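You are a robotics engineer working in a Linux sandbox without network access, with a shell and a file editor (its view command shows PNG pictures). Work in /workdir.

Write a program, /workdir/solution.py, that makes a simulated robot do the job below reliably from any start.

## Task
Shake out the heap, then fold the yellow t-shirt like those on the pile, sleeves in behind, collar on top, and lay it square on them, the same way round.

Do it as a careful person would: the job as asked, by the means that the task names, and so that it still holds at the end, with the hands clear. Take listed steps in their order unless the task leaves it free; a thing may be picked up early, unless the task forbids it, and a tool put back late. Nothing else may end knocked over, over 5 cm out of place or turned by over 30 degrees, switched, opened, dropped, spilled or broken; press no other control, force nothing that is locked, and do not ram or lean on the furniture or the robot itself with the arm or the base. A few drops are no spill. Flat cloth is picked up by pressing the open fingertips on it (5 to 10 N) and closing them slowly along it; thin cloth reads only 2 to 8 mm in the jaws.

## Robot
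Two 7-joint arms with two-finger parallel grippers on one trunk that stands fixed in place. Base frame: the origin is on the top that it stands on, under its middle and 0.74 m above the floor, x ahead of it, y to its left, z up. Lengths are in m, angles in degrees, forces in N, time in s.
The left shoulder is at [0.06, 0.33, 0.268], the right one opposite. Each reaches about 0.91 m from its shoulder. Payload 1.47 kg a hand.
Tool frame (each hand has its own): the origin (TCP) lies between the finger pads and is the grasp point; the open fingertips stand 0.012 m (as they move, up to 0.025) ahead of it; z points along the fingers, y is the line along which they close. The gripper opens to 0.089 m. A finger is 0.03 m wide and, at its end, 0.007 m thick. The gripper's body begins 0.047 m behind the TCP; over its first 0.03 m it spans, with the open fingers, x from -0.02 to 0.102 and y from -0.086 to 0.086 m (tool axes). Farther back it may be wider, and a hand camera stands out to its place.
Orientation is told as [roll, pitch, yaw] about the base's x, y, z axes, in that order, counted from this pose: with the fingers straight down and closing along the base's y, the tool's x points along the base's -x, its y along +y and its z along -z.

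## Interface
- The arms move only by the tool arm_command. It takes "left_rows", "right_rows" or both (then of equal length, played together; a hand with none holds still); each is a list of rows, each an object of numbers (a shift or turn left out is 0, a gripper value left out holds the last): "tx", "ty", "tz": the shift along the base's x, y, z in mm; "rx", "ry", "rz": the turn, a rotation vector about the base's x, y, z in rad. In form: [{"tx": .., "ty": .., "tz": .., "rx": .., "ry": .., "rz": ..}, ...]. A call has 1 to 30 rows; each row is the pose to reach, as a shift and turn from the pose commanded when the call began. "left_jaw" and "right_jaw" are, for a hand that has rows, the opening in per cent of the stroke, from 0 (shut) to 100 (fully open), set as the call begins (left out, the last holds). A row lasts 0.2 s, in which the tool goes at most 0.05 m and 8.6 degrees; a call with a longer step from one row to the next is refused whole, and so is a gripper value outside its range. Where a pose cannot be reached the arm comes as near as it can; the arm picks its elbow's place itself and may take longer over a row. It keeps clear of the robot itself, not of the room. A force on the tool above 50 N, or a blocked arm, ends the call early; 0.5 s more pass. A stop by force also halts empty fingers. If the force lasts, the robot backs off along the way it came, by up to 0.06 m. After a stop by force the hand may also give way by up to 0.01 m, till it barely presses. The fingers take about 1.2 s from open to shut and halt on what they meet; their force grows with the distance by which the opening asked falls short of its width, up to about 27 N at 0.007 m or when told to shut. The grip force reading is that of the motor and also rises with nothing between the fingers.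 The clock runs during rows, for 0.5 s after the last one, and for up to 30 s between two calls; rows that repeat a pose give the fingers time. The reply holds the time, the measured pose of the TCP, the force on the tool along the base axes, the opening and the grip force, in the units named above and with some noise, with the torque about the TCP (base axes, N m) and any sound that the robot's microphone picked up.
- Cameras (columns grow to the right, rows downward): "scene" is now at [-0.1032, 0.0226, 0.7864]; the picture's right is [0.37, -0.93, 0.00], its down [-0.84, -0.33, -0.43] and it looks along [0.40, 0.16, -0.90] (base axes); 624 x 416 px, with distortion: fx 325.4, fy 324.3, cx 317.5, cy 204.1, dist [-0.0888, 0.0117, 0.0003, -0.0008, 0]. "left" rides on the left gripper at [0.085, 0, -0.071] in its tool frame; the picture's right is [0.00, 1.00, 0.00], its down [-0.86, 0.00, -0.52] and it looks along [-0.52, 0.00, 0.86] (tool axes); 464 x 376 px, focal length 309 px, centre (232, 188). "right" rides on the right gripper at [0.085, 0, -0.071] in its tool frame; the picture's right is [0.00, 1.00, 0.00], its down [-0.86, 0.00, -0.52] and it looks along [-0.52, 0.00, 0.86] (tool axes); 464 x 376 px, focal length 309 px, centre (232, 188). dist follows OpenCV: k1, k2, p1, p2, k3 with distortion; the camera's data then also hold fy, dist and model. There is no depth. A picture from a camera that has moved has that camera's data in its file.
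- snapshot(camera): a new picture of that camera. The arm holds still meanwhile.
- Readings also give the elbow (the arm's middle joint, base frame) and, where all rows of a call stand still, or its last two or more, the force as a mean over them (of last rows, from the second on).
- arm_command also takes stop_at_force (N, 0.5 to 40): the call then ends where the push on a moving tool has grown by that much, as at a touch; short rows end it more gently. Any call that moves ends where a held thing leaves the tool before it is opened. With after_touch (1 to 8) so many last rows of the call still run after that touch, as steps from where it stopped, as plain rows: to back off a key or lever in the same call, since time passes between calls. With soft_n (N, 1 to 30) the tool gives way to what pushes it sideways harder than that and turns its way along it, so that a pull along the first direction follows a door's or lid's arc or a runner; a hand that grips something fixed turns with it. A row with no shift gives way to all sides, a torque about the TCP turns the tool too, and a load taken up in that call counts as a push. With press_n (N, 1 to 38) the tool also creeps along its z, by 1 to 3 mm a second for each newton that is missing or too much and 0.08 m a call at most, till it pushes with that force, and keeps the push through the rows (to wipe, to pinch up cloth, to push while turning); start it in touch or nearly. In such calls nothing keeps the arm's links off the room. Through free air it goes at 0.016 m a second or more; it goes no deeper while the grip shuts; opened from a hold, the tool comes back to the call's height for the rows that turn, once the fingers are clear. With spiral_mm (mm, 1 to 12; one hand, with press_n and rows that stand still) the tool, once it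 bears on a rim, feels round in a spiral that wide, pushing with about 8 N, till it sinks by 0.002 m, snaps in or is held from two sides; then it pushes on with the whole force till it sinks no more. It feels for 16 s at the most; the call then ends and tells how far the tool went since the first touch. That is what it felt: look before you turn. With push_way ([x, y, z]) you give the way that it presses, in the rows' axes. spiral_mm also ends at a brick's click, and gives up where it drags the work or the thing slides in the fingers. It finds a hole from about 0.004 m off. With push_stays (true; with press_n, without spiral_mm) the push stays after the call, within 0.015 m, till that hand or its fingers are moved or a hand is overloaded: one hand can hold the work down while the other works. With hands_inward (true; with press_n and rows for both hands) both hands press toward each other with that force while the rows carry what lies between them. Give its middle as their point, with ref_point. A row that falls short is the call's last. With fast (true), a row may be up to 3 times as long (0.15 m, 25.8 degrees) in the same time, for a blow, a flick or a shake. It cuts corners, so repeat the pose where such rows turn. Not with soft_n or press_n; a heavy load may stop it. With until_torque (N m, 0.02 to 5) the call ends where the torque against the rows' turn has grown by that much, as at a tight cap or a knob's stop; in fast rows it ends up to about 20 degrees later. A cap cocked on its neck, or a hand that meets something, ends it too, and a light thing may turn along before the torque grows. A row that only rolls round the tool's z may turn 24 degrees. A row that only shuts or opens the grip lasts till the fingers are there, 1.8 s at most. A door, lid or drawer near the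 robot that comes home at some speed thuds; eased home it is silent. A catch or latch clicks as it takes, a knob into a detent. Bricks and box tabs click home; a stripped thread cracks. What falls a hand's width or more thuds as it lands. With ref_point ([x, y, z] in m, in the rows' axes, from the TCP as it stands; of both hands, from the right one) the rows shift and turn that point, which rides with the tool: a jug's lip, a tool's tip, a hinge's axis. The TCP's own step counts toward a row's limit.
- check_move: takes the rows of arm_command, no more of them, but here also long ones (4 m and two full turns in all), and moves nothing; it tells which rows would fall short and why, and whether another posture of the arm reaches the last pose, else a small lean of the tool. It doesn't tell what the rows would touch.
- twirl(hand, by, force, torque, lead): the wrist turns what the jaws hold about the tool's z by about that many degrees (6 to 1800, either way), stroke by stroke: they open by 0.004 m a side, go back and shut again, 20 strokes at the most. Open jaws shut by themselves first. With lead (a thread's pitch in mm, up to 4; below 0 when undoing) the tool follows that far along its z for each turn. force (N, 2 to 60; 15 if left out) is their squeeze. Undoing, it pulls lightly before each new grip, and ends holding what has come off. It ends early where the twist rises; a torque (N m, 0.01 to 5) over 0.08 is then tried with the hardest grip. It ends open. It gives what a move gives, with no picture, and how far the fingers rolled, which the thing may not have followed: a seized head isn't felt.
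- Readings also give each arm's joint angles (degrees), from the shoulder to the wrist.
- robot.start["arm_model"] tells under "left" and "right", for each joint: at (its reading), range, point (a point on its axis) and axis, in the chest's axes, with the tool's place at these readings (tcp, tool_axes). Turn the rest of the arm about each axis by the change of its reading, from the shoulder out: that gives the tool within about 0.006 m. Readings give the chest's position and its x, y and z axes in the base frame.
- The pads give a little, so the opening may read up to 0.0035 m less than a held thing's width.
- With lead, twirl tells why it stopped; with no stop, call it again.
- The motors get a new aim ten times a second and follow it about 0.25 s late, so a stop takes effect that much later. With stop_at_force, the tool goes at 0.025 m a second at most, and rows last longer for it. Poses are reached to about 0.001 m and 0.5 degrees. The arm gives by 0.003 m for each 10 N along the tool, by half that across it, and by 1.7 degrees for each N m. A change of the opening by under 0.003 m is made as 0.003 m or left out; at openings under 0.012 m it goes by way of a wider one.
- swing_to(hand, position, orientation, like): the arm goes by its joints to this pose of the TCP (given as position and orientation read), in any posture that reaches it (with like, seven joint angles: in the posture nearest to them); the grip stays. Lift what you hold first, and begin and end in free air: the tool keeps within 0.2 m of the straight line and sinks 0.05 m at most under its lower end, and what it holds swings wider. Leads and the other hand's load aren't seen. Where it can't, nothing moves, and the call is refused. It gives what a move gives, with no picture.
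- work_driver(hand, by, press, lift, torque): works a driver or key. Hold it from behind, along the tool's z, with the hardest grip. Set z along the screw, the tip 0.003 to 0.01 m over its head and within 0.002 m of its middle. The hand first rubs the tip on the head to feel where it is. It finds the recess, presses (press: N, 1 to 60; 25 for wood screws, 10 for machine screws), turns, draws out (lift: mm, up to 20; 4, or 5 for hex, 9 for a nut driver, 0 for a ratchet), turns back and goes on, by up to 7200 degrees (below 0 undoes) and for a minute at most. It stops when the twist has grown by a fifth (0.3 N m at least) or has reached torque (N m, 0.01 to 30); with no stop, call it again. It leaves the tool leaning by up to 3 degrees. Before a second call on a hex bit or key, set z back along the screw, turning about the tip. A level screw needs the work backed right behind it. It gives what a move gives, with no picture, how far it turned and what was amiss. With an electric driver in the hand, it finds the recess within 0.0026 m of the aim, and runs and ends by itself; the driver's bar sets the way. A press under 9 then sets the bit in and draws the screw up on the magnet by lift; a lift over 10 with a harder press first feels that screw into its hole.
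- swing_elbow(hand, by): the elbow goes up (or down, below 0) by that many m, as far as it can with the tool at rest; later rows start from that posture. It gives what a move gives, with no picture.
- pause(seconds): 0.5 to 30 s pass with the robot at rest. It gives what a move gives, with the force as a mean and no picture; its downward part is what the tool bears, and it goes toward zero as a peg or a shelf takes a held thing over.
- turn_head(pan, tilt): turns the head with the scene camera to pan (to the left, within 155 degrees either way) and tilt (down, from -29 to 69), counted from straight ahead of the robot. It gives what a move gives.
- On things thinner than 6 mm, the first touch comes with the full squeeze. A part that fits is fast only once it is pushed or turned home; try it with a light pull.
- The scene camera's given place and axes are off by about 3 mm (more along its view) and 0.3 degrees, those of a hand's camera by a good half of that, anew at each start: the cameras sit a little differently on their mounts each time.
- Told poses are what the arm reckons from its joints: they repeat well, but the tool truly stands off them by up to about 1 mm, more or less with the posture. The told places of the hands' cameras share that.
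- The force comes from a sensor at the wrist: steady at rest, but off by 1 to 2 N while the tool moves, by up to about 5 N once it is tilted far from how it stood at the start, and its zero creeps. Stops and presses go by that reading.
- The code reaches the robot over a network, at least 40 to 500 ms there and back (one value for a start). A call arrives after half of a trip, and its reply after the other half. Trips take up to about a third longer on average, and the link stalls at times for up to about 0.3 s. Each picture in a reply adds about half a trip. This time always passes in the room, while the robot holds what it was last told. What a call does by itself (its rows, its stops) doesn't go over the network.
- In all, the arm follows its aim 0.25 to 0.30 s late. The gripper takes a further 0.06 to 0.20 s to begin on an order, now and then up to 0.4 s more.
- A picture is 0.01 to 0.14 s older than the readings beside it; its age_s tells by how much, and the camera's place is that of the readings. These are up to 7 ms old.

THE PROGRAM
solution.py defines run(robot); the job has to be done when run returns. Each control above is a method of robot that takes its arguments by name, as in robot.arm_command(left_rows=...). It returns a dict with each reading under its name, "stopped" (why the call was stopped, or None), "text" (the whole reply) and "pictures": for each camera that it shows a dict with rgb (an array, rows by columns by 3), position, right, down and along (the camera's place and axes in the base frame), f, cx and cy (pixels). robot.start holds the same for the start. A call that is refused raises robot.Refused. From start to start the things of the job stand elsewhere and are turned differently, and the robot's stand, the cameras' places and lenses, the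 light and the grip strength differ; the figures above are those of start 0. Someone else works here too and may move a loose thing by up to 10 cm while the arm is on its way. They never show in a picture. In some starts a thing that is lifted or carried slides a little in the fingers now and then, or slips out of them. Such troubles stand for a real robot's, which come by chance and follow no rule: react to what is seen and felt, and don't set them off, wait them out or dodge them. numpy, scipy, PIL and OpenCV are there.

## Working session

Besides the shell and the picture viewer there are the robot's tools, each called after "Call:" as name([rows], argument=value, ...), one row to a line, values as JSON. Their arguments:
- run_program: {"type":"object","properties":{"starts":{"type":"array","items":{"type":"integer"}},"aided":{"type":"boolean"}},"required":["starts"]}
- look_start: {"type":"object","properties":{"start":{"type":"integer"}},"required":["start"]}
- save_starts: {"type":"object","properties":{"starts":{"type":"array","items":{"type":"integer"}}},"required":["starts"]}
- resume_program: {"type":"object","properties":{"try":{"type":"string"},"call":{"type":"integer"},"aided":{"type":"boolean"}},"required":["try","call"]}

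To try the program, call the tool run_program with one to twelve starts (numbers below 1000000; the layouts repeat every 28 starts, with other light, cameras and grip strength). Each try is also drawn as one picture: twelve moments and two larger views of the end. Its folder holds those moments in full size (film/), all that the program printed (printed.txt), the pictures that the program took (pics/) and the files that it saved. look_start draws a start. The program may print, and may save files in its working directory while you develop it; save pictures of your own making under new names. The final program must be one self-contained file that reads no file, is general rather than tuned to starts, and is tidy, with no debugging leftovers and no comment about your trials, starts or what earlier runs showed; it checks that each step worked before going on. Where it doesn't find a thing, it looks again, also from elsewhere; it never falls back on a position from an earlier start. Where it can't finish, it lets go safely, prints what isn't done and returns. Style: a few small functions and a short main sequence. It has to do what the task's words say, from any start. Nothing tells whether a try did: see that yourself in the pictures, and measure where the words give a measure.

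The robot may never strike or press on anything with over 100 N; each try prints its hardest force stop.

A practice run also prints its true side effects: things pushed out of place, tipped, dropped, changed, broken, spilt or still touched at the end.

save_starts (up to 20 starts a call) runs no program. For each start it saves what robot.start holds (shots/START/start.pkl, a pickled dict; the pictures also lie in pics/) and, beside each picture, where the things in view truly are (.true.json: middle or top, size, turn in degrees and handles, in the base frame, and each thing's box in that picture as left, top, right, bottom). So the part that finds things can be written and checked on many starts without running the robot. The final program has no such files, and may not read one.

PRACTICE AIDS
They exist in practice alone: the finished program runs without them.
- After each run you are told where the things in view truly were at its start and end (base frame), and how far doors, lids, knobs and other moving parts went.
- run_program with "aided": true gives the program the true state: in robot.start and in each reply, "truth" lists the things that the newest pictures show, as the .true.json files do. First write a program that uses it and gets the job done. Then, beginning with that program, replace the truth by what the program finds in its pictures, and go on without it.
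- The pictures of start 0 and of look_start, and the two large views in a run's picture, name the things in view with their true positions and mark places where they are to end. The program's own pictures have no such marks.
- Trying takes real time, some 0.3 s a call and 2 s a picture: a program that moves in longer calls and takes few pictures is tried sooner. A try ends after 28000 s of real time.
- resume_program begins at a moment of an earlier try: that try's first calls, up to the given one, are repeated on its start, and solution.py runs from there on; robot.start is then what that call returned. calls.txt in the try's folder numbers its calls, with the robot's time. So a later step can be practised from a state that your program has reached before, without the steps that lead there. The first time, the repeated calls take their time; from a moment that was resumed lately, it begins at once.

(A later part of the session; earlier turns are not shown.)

View /workdir/tmp/a.png

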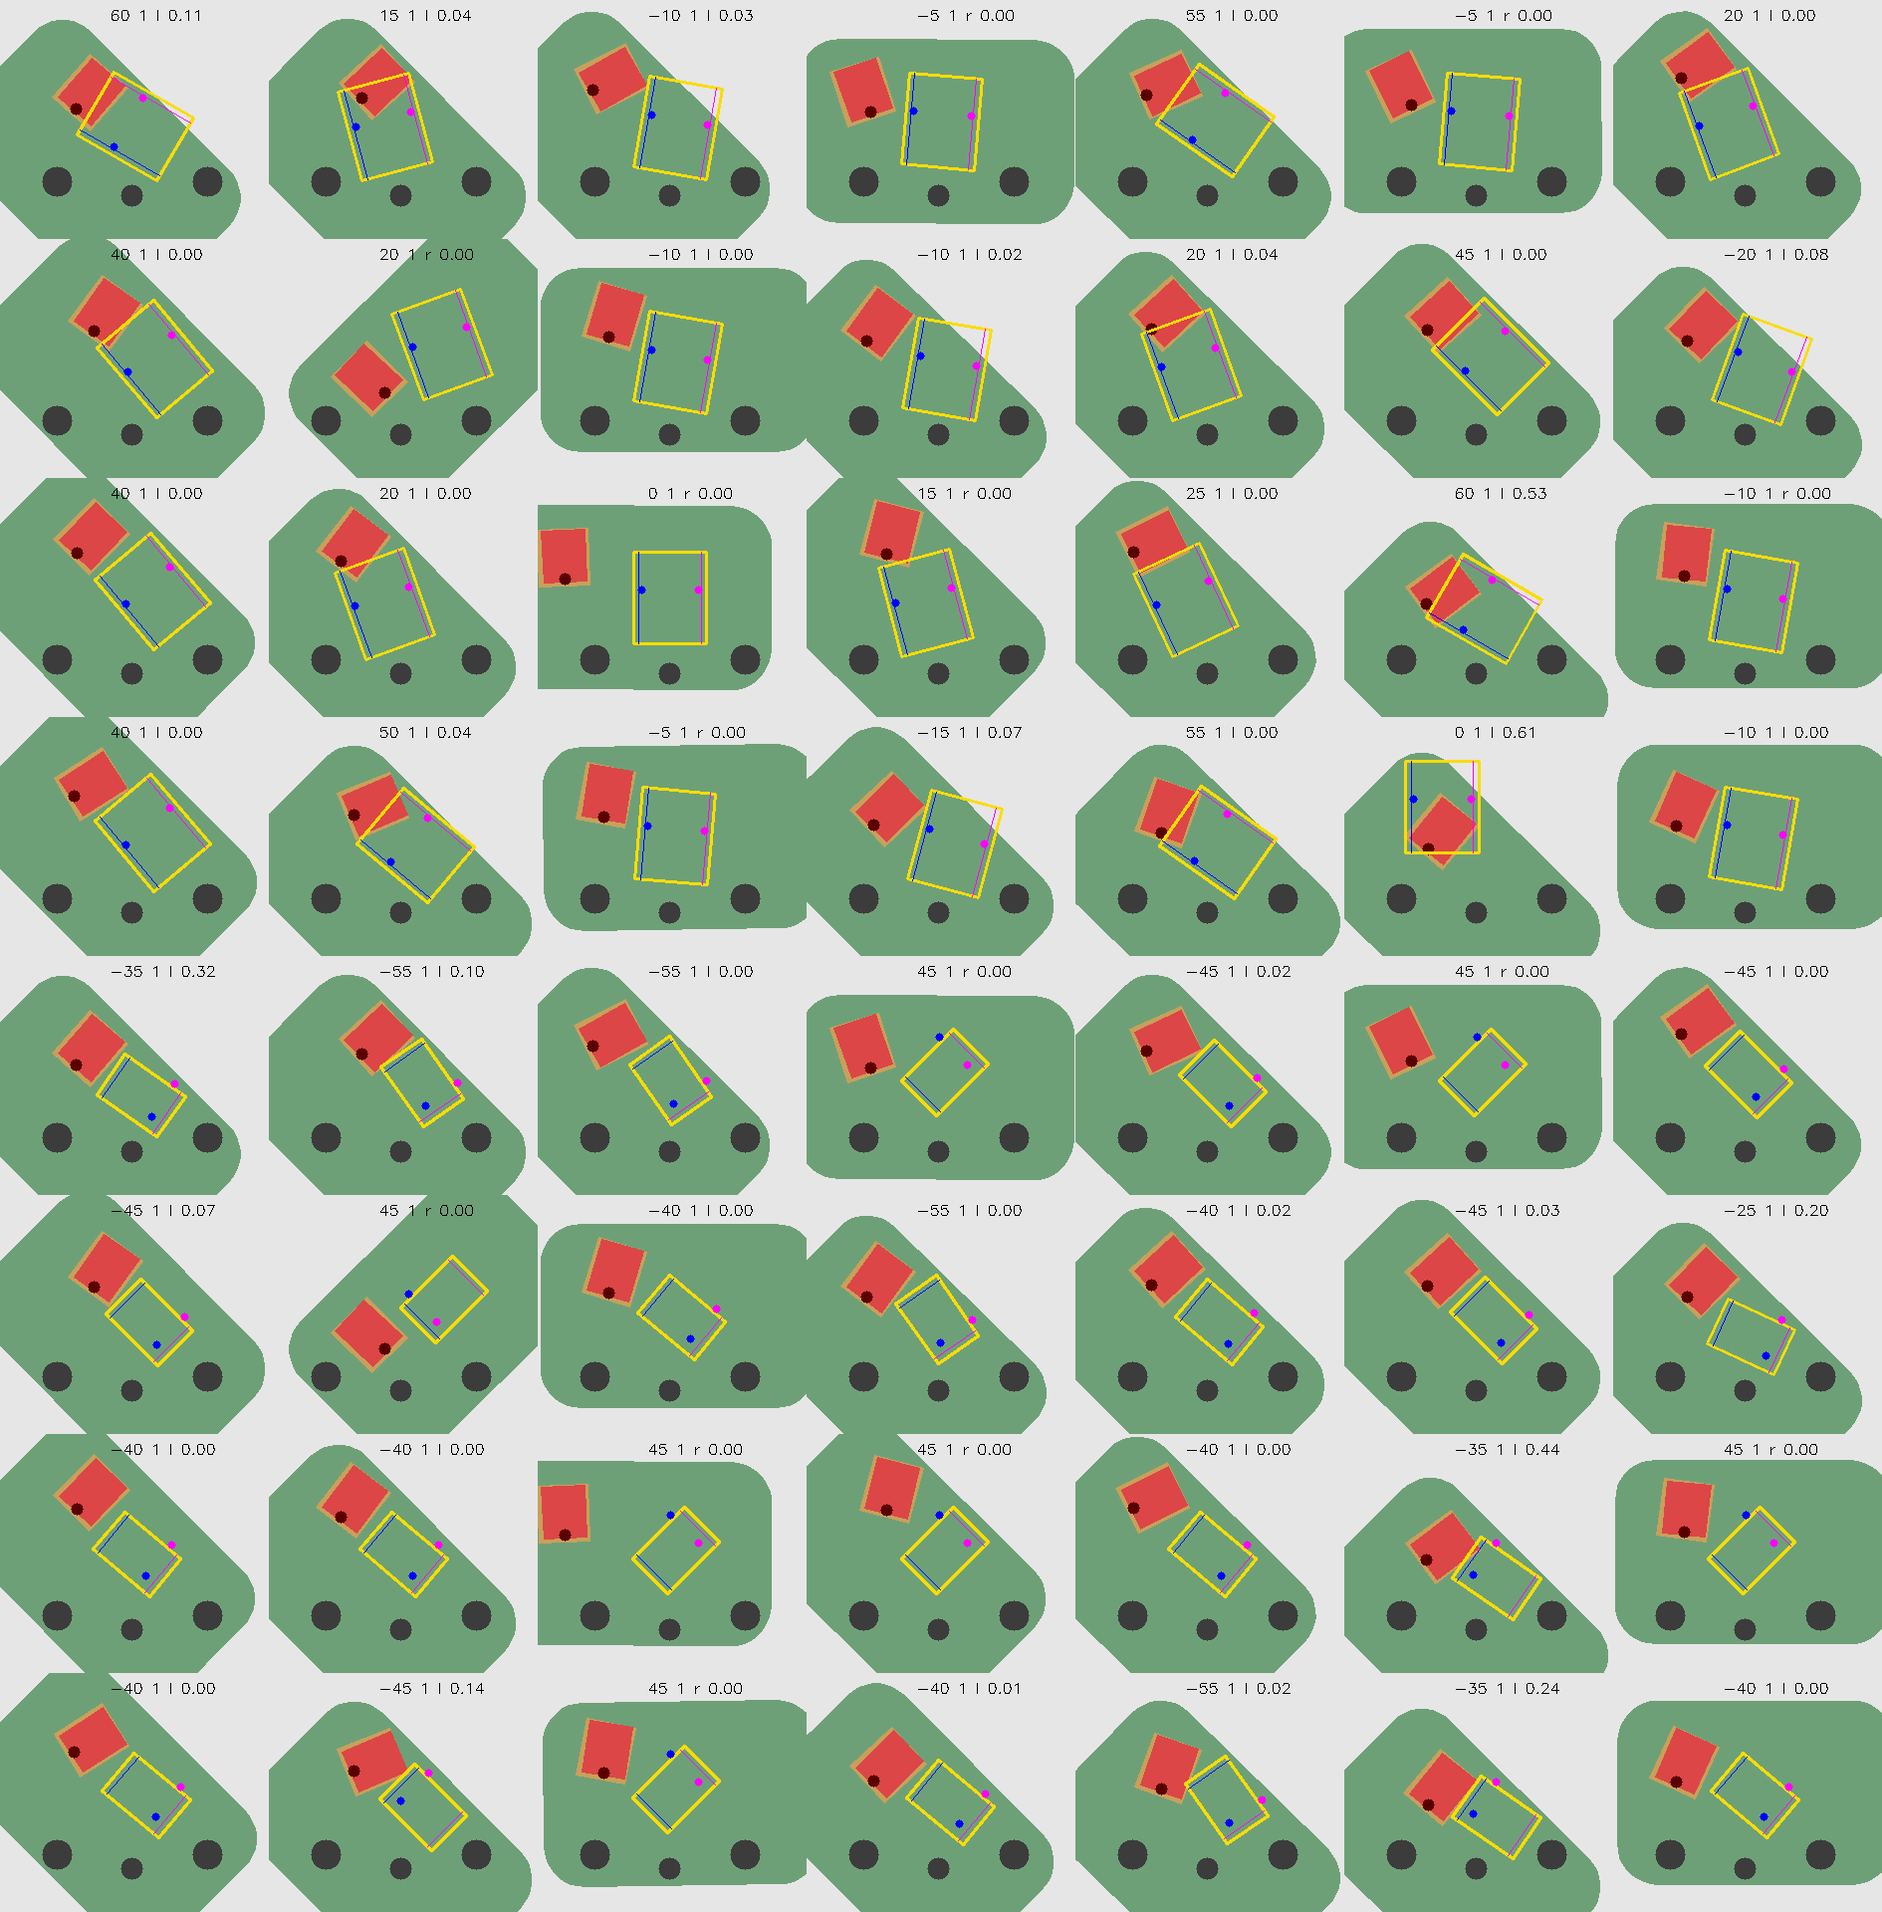

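```bash
cd /workdir; ls; ls src; wc -l src/*; cat src/a_base.py src/b_arms.py
```

```text
__pycache__
pics
runs
shots
solution.py
src
src_v1
start0
tmp
a_base.py
b_arms.py
c_see.py
d_steps.py
devrun.py
e_main.py
exp.py
harness.py
res.py
  111 src/a_base.py
  163 src/b_arms.py
  208 src/c_see.py
  339 src/d_steps.py
    9 src/devrun.py
   27 src/e_main.py
   42 src/exp.py
   67 src/harness.py
   16 src/res.py
  982 total
"""Shake out a t-shirt, fold it like those on the pile and lay it square on them.

Every step is one two-handed hold: pinch the cloth at two spots, let it hang, lay it down.
Held by its corners the shirt is spread face up; held across its middle it falls in half;
held along one side crease that side drops behind, and the other side is turned under as the
shirt is laid on the pile.

Lengths are in m and angles in degrees. A pose on the table is (x, y, angle); points given
in a pose's frame are (along, across). A chart is an array over GRID, seen from above.
"""
from collections import namedtuple
from itertools import combinations, product

import cv2
import numpy as np
from scipy.spatial.transform import Rotation

HANDS = ("left", "right")
SIDE = {"left": 1, "right": -1}
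SHOULDER = {hand: np.array([0.06, 0.33 * SIDE[hand], 0.268]) for hand in HANDS}
TIP = 0.024                     # fingertips ahead of the TCP
CAMERA = np.array([0.085, 0, -0.071 - TIP])     # hand camera from the fingertips, tool axes
CAMERA_TILT = 31
HOVER = 0.16                    # fingertip height that clears everything on the table
HOLDS = 16                      # the most that the job may take
STAGE = np.array([0.33, 0.0])   # where the shirt is shaken
HIGH = 0.5                      # fingertip height at which the shirt hangs clear of the pile

LENGTH, WIDTH, AREA = 0.44, 0.32, 0.148         # the shirt, spread flat
PILE_LENGTH, PILE_WIDTH, PILE_TOP = 0.229, 0.189, 0.05
SEAM_TO_FOLD = 0.16             # from the bottom of the collar's seam to the fold across
CREASE = 0.091                  # from the shirt's middle to a side crease

CELL = 0.002
XS, YS = np.arange(-0.2, 0.95, CELL), np.arange(-0.65, 0.75, CELL)
GRID = np.stack(np.meshgrid(XS, YS, indexing="ij"), axis=-1)


class Setback(Exception):
    """A step did not work."""


# ---------------------------------------------------------------- geometry

def unit(angle):
    return np.array([np.cos(np.radians(angle)), np.sin(np.radians(angle))])


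def azimuth(vector):
    return float(np.degrees(np.arctan2(vector[1], vector[0])))


def wrap(angle):
    return (angle + 180) % 360 - 180


def length(vectors):
    return np.linalg.norm(vectors, axis=-1)


def axes(angle):
    return np.array([unit(angle), unit(angle + 90)])


def place(pose, points):
    """From the pose's frame to the base frame."""
    return np.asarray(points) @ axes(pose[2]) + pose[:2]


def local(pose, points):
    """From the base frame to the pose's frame."""
    return (np.asarray(points) - pose[:2]) @ axes(pose[2]).T


def lattice(along, across):
    return np.stack(np.meshgrid(along, across, indexing="ij"), axis=-1)


def at(chart, points):
    """The chart's values at these points."""
    cells = np.rint((np.asarray(points) - GRID[0, 0]) / CELL).astype(int)
    return chart[np.clip(cells[..., 0], 0, len(XS) - 1), np.clip(cells[..., 1], 0, len(YS) - 1)]


def blur(chart, sigma):
    return cv2.GaussianBlur(chart.astype(np.float32), (0, 0), sigma / CELL)


def depth_inside(mask):
    """Distance from the mask's border, negative outside."""
    inner, outer = (cv2.distanceTransform(m.astype(np.uint8), cv2.DIST_L2, 5) for m in (mask, ~mask))
    return (inner - outer) * CELL


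def lack(value, wanted, scale):
    """A cost that grows as the value falls short of the wanted one."""
    return (np.maximum(wanted - value, 0) / scale) ** 2


def cheapest_pose(terms, centre, radius, step, angles, angle_cost=lambda angle: 0):
    """The pose with the least cost, and that cost; each term is (chart, points), taken as a mean."""
    shifts = np.arange(-radius, radius + step / 2, step)
    origins = lattice(shifts, shifts).reshape(-1, 1, 2) + centre
    best, least = None, np.inf
    for angle in angles:
        cost = angle_cost(angle) + sum(at(chart, origins + np.reshape(points, (-1, 2)) @ axes(angle)).mean(axis=1)
                                       for chart, points in terms)
        if cost.min() < least:
            best, least = np.array([*origins[cost.argmin(), 0], angle]), float(cost.min())
    return best, least


# ---------------------------------------------------------------- moving

def wrist_span(hand, tip, lean):
    """How far from the shoulder the wrist has to be for this fingertip place and lean."""
    tilt = np.radians(length(lean))
    pointing = np.array([*unit(azimuth(lean)) * np.sin(tilt), -np.cos(tilt)])
    arm = tip - (TIP + 0.247) * pointing - SHOULDER[hand]
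    along = arm @ pointing
    return np.hypot(along, length(arm - along * pointing) - 0.076)


def reachable_lean(hand, tip, lean):
    """The wished lean, changed as far as a very near or very far place demands."""
    radial = (tip - SHOULDER[hand])[:2]
    outward = radial / length(radial)
    if length(radial) < 0.23:
        return lean - outward * max(0, lean @ outward + (0.23 - length(radial)) * 300)
    for share in np.linspace(0, 1, 101):
        changed = lean + (85 * outward - lean) * share
        if wrist_span(hand, tip, changed) <= 0.615:
            break
    return changed


def lean_rotation(lean):
    return Rotation.from_rotvec([lean[1], -lean[0], 0], degrees=True)


def tool_rotation(turn, lean):
    return lean_rotation(lean) * Rotation.from_euler("xz", [180, turn], degrees=True)


def tool_pose(hand, way):
    rotation = tool_rotation(way[3], reachable_lean(hand, way[:3], way[4:]))
    return way[:3] - rotation.apply([0, 0, TIP]), rotation


def wrist_turn(hand, point, turn):
    """How far the camera's side is turned from pointing away from the arm's foot."""
    return wrap(turn - azimuth(point[:2] - SHOULDER[hand][:2]))


class Arms:
    """Moves the hands along way points: fingertip x, y, z, the side that the hand's camera
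    is on (an azimuth), and the lean of the fingers toward x and y."""

    TOLD_ZERO = Rotation.from_euler("y", 180, degrees=True)

    def __init__(self, robot):
        self.robot, self.reading, self.pose, self.way = robot, robot.start, {}, {}
        self.sync(HANDS)

    def sync(self, hands):
        """Go on from where the hands truly are."""
        for hand in hands:
            position = np.array(self.reading[hand + "_position"], float)
            rotation = Rotation.from_euler("xyz", self.reading[hand + "_orientation"], degrees=True) * self.TOLD_ZERO
            pointing = rotation.apply([0, 0, 1])
            lean = unit(azimuth(pointing)) * np.degrees(np.arccos(np.clip(-pointing[2], -1, 1)))
            turn = azimuth((lean_rotation(lean).inv() * rotation).apply([1, 0, 0]))
            self.pose[hand] = position, rotation
            self.way[hand] = np.array([*position + TIP * pointing, turn, *lean])

    def holds(self, hand):
        return 0.001 < self.reading[hand + "_finger_gap"] < 0.03

    def pair(self):
        """The middle between the fingertips, the azimuth from right to left, and their distance."""
        left, right = (self.way[hand][:3] for hand in HANDS)
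        return (left + right) / 2, 90 + wrap(azimuth(left - right) - 90), length((left - right)[:2])

    def rows(self, hand, ways):
        position, rotation = self.pose[hand]
        poses = [tool_pose(hand, np.array(way, float)) for way in ways]
        steps = [[*(p - position) * 1000, *(r * rotation.inv()).as_rotvec()] for p, r in poses]
        return [dict(zip(("tx", "ty", "tz", "rx", "ry", "rz"), map(float, step))) for step in steps]

    def can_reach(self, hand, way):
        return "fall short" not in self.robot.check_move(**{hand + "_rows": self.rows(hand, [way])})["text"]

    def play(self, ways, jaw=None, **options):
        """One row for each way point."""
        for first in range(0, len(next(iter(ways.values()))), 30):
            call = dict(options)
            for hand, points in ways.items():
                call[hand + "_rows"] = self.rows(hand, points[first:first + 30])
                if jaw is not None:
                    call[hand + "_jaw"] = jaw
                self.way[hand] = np.array(points[first:first + 30][-1])
                self.pose[hand] = tool_pose(hand, self.way[hand])
            self.reading = self.robot.arm_command(**call)
            missed = max(length(self.reading[hand + "_position"] - self.pose[hand][0]) for hand in ways) > 0.012
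            if missed or self.reading["stopped"] or "press_n" in options:
                self.sync(ways)
                if "press_n" in options or ("stop_at_force" in options and self.reading["stopped"]):
                    return
                raise Setback("a move of the arms fell short")

    def move(self, paths, step=0.042, **options):
        """Straight from way point to way point, the hands in step; what a point leaves out is kept."""
        rows, last = {hand: [] for hand in paths}, {hand: self.way[hand] for hand in paths}
        shares = np.linspace(0, 1, 31)
        for points in zip(*(np.atleast_2d(path) for path in paths.values())):
            goal = {hand: np.array([*point, *last[hand][len(point):]]) for hand, point in zip(paths, points)}
            effort = np.full(30, 1e-6)
            for hand in paths:
                poses = [tool_pose(hand, last[hand] + (goal[hand] - last[hand]) * share) for share in shares]
                effort = np.maximum(effort, [max(length(p - q) / step, np.degrees((r * s.inv()).magnitude()) / 6.5)
                                             for (p, r), (q, s) in zip(poses, poses[1:])])
            total = np.r_[0, np.cumsum(effort)]
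            for share in np.interp(np.linspace(0, total[-1], int(np.ceil(total[-1])) + 1)[1:], total, shares):
                for hand in paths:
                    rows[hand].append(last[hand] + (goal[hand] - last[hand]) * share)
            last = goal
        self.play(rows, **options)

    def shift(self, hands, by, **options):
        self.move({hand: self.way[hand][:3] + by for hand in hands}, **options)

    def stay(self, hands, rows, **options):
        self.play({hand: [self.way[hand]] * rows for hand in hands}, **options)

    def carry(self, path, **options):
        """Both hands as a pair through (x, y, z, azimuth of their line, span, rise toward the left hand);
        they lean where that keeps the wrists apart."""
        middle, start_line, span = self.pair()
        paths, last = {hand: [] for hand in HANDS}, np.array([*middle, start_line, span, 0])
        for goal in path:
            goal = np.array([*goal, *last[len(goal):]])
            for x, y, z, line, span, rise in np.linspace(last, goal, int(abs(goal[3] - last[3]) / 15) + 2)[1:]:
                leftward = unit(azimuth((x, y)) + 90)
                apart = max(0.185 - span, 0) * unit(line) + max(0.05 - span * unit(line) @ leftward, 0) * leftward
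                for hand, side in SIDE.items():
                    tip = np.array([x, y, z]) + side * np.array([*span * unit(line), rise]) / 2
                    paths[hand].append([*tip, self.way[hand][3] + line - start_line, *-side * 130 * apart])
            last = goal
        self.move(paths, **options)

    def swing(self, hand, way):
        """Take an empty hand through free air to the way point, elbow up; False if there is no way."""
        position, rotation = tool_pose(hand, np.array(way, float))
        bearing = azimuth(position - SHOULDER[hand])
        like = [-SIDE[hand] * bearing, 0, 0, 100, 0, 80, SIDE[hand] * wrist_turn(hand, position, way[3])]
        orientation = (rotation * self.TOLD_ZERO).as_euler("xyz", degrees=True)
        try:
            self.reading = self.robot.swing_to(hand=hand, position=position.tolist(),
                                               orientation=orientation.tolist(), like=list(map(float, like)))
        except self.robot.Refused:
            return False
        self.sync([hand])
        return length(self.pose[hand][0] - position) < 0.01

    def park(self, hands=HANDS):
        """Out of the scene camera's view of the table, with open fingers."""
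        for hand in [*hands, hands[0]]:
            rest = np.array([0.18, 0.68 * SIDE[hand], 0.3])
            if length(self.way[hand][:3] - rest) > 0.02:
                self.swing(hand, [*rest, 70 * SIDE[hand], 0, 0])

    def picture(self, camera):
        return self.robot.snapshot(camera=camera)["pictures"][camera]
```

```bash
cd /workdir; cat src/c_see.py
```

```text
# ---------------------------------------------------------------- seeing

def mirrored(*half):
    """A line that is symmetric about its frame's first axis, from one half of its corners."""
    return np.array([*half, *[(along, -across) for along, across in reversed(half) if across]])


PILE_OUTLINE = [mirrored((-0.106, 0), (-0.106, 0.08), (-0.09, 0.087), (0.088, 0.09), (0.111, 0.05), (0.102, 0.02))]
HEM_OUTLINE = [mirrored((0.1, -0.155), (0, -0.155))]
FLAT_OUTLINE = [mirrored((0.17, 0.132), (0.22, 0.052), (0.207, 0)), mirrored((0, -0.154), (-0.21, -0.154))]
HALF_OUTLINE = [mirrored((0.04, -0.16), (0, -0.16)), mirrored((0.232, 0.053), (0.219, 0))]

Shirt = namedtuple("Shirt", "mask view picture")


def from_above(picture, heights):
    """The picture's colours on a surface of these heights, as a chart; black where it doesn't show it."""
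    rays = np.dstack([GRID, np.broadcast_to(heights, GRID.shape[:2])]) - picture["position"]
    ahead = np.maximum(rays @ picture["along"], 1e-3)
    x, y = rays @ picture["right"] / ahead, rays @ picture["down"] / ahead
    k1, k2, p1, p2, k3 = picture.get("dist", np.zeros(5))
    r = np.minimum(x * x + y * y, 3)
    radial = 1 + k1 * r + k2 * r ** 2 + k3 * r ** 3
    column = picture["cx"] + picture["f"] * (x * radial + 2 * p1 * x * y + p2 * (r + 2 * x * x))
    row = picture["cy"] + picture.get("fy", picture["f"]) * (y * radial + p1 * (r + 2 * y * y) + 2 * p2 * x * y)
    return cv2.remap(picture["rgb"].astype(np.float32), column.astype(np.float32), row.astype(np.float32),
                     cv2.INTER_LINEAR)


def tidy(mask):
    """Without specks, thin strips and cracks."""
    mask = mask.astype(np.uint8)
    for operation, size in ((cv2.MORPH_OPEN, 7), (cv2.MORPH_CLOSE, 7)):
        mask = cv2.morphologyEx(mask, operation, cv2.getStructuringElement(cv2.MORPH_ELLIPSE, (size, size)))
    return mask > 0


def contour_of(mask):
    """The outer border of the mask's largest piece, as cells."""
    contours = cv2.findContours(mask.astype(np.uint8), cv2.RETR_EXTERNAL, cv2.CHAIN_APPROX_NONE)[0]
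    return max(contours, key=cv2.contourArea) if contours else np.zeros((1, 1, 2), np.int32)


def filled(contour):
    return cv2.fillPoly(np.zeros(GRID.shape[:2], np.uint8), [contour], 1) > 0


def centre_of(mask):
    return GRID[mask].mean(axis=0)


def area_of(mask):
    return mask.sum() * CELL ** 2


def extent(mask, pose, axis, middle, half_width):
    """From where to where the mask reaches along one axis of the pose, within a band of the other."""
    points = local(pose, GRID[mask])
    band = points[np.abs(points[:, 1 - axis] - middle) < half_width, axis]
    return np.array([band.min(), band.max()] if len(band) else [0.0, 0.0])


def is_green(view):
    red, green, blue = np.moveaxis(view, -1, 0)
    return tidy((green > 1.12 * red) & (green > 1.05 * blue) & (green > 30))


def is_red(view):
    red, green, blue = np.moveaxis(view, -1, 0)
    return tidy((green < 0.6 * red) & (green - blue < 0.3 * (red - blue)) & (blue < 0.65 * red) & (red > 60))


def is_yellow(view, site):
    """The shirt's colour. The board under the pile is a little redder, or else darker, than most of the cloth."""
    red, green, blue = (blur(channel, 0.0015) + 1 for channel in np.moveaxis(view, -1, 0))
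    hue = (green - blue) / np.maximum(red - blue, 1)
    rough = (site.from_edge > -0.02) & (blue < 0.68 * red) & (hue > 0.55) & (hue < 1.05) & (red > 30)
    core = depth_inside(rough) > 0.015
    if not core.any():
        return core
    like_cloth = (hue > np.percentile(hue[core], 30) - 0.04) & (red > 0.68 * np.median(red[core]))
    return tidy(rough & (like_cloth | (np.abs(site.from_pile) > 0.032)))


def is_hidden(view):
    """Outside the picture or behind the black fingers."""
    return depth_inside(tidy(view.max(axis=-1) < 42)) > -0.006


def fit_outline(mask, lines, radius, known=True):
    """The pose at which the mask's border best follows the lines (drawn clockwise), and the share that does."""
    inner, outer = [], []
    for line in lines:
        for start, end in zip(line, line[1:]):
            inward = unit(azimuth(end - start) - 90)
            for point in np.linspace(start, end, int(length(end - start) / 0.015) + 3)[1:-1]:
                inner += [point + inward * gap for gap in (0.004, 0.012, 0.025)]
                outer += [point - inward * gap for gap in (0.004, 0.012, 0.025)]
    chart = blur(np.where(known, mask - 0.5, 0), 0.003)
    terms = [(-chart, inner), (chart, outer)]
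    pose, _ = cheapest_pose(terms, centre_of(mask), radius, 0.008, np.arange(0, 360, 5))
    pose, cost = cheapest_pose(terms, pose[:2], 0.008, 0.001, pose[2] + np.arange(-4, 4.1, 0.5))
    return pose, -cost


def find_seam(view, mask, pose, along):
    """The bottom of the dark seam round the front of the neck, near this point of the pose, and how clear it is."""
    brightness = np.log(view.sum(axis=-1) + 10)
    dark = np.clip((blur(brightness, 0.005) - blur(brightness, 0.0012)) / 0.03, -1, 1) * (depth_inside(mask) > 0.005)
    turns = np.radians(np.linspace(-70, 70, 29))
    seam, cost = min((cheapest_pose([(-dark, np.c_[depth * (1 - np.cos(turns)), width * np.sin(turns)])],
                                    place(pose, (along, 0)), 0.03, 0.0015, pose[2] + np.arange(-12, 13, 4))
                      for depth, width in ((0.063, 0.057), (0.052, 0.06), (0.07, 0.05))), key=lambda fit: fit[1])
    return local(pose, seam[:2]), -cost


def close_picture(arms, spot, height):
    """A hand camera's picture from straight above the spot, or None if no hand gets there."""
    for hand in sorted(HANDS, key=lambda hand: abs(length(spot - SHOULDER[hand][:2]) - 0.45)):
        for turn in azimuth(spot - SHOULDER[hand][:2]) + np.array([0, -40, 40]):
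            lean = unit(turn) * CAMERA_TILT
            tip = np.array([*spot - unit(turn) * 0.07 * height, height]) - tool_rotation(turn, lean).apply(CAMERA)
            if length(reachable_lean(hand, tip, lean) - lean) < 8 and arms.swing(hand, [*tip, turn, *lean]):
                if arms.reading[hand + "_finger_gap"] < 0.085:
                    arms.stay([hand], 1, jaw=100)
                picture = arms.picture(hand)
                arms.park([hand])
                return picture
    return None


class Site:
    """The table and the pile, and what it costs to lay cloth, hold a hand or pinch at each place."""

    def __init__(self, arms):
        self.arms = arms
        arms.park()
        for pan, tilt in ((10, 64), (35, 55), (-25, 55)):
            arms.robot.turn_head(pan=pan, tilt=tilt)
            scene = arms.picture("scene")
            self.table = filled(cv2.convexHull(contour_of(is_green(from_above(scene, 0)))))
            self.pile = self.pile_in(scene)
            if self.pile is not None:
                self.measure_pile()
                return
        raise Setback("the pile was not found")

    def pile_in(self, picture):
        """The pose of the pile's top shirt, pointing to its collar, if the picture shows it."""
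        view = from_above(picture, PILE_TOP - 0.005)
        red = filled(contour_of(is_red(view) & self.table))
        if area_of(red) < 0.03:
            return None
        pose, match = fit_outline(red, PILE_OUTLINE, 0.024)
        turned = np.array([*place(pose, (0.005, 0)), pose[2] + 180])
        return max(pose, turned, key=lambda pose: find_seam(view, red, pose, 0.045)[1]) if match > 0.7 else None

    def measure_pile(self):
        """Fix the pile's pose from a close picture."""
        picture = close_picture(self.arms, self.pile[:2], 0.42)
        exact = self.pile_in(picture) if picture else None
        if exact is not None:
            self.pile = exact
        self.draw_charts()

    def draw_charts(self):
        on_pile = (np.abs(local(self.pile, GRID)) < (PILE_LENGTH / 2, PILE_WIDTH / 2)).all(axis=-1)
        self.from_pile, self.from_edge = -depth_inside(on_pile), depth_inside(self.table)
        self.drape = PILE_TOP * np.clip(1 - self.from_pile / 0.04, 0, 1)
        self.floor = 0.01 + (PILE_TOP + 0.01) * np.clip(1 - (self.from_pile - 0.035) / 0.03, 0, 1)
        from_post = length(GRID - (0.01, 0))
        from_foot = {hand: length(GRID - SHOULDER[hand][:2]) for hand in HANDS}
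        on_robot = (from_post < 0.075) | (np.minimum(*from_foot.values()) < 0.085)
        self.cloth_cost = blur(2.0 * ~self.table + 2.0 * (self.from_pile < 0.02) + 8.0 * on_robot, 0.01)
        ground = np.minimum(lack(self.from_pile, 0.1, 0.04), 4) + np.minimum(lack(self.from_edge, 0.05, 0.028), 6)
        self.hand_cost, self.pinch_cost = {}, {}
        for hand, other in zip(HANDS, reversed(HANDS)):
            far = lack(-from_foot[hand], -0.55, 0.3)
            self.hand_cost[hand] = (lack(from_foot[hand], 0.2, 0.05) + lack(from_foot[other], 0.23, 0.05)
                                    + lack(from_post, 0.16, 0.05) + lack(GRID[..., 0], 0.08, 0.05) + far)
            self.pinch_cost[hand] = (lack(from_foot[hand], 0.25, 0.04) + lack(from_foot[other], 0.28, 0.06)
                                     + lack(from_post, 0.18, 0.05) + 2 * far + ground)

    def look(self):
        """The shirt as it lies now. Also follows the pile, should it have been moved."""
        self.arms.park()
        picture = self.arms.picture("scene")
        pile = self.pile_in(picture)
        if pile is not None and length(pile[:2] - self.pile[:2]) > 0.025:
            self.pile = pile
            self.measure_pile()
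        view = from_above(picture, self.drape + 0.005)
        self.bare = depth_inside(is_green(from_above(picture, 0))) > 0.006
        mask = filled(contour_of(is_yellow(view, self)))
        if area_of(mask) < 0.005:
            raise Setback("the shirt is not to be seen on the table")
        close = close_picture(self.arms, centre_of(mask), 0.45 if area_of(mask) < 0.06 else 0.54)
        if close:
            picture, view = close, from_above(close, self.drape + 0.005)
            mask = filled(contour_of(tidy(is_yellow(view, self) | is_hidden(view) & mask)))
        return Shirt(mask, view, picture)

    def check_unmoved(self):
        """No cloth may lie where the last look showed the bare table."""
        view = from_above(self.arms.picture("scene"), 0)
        if area_of((is_yellow(view, self) | is_red(view)) & self.bare) > 0.001:
            raise Setback("something was moved")
```

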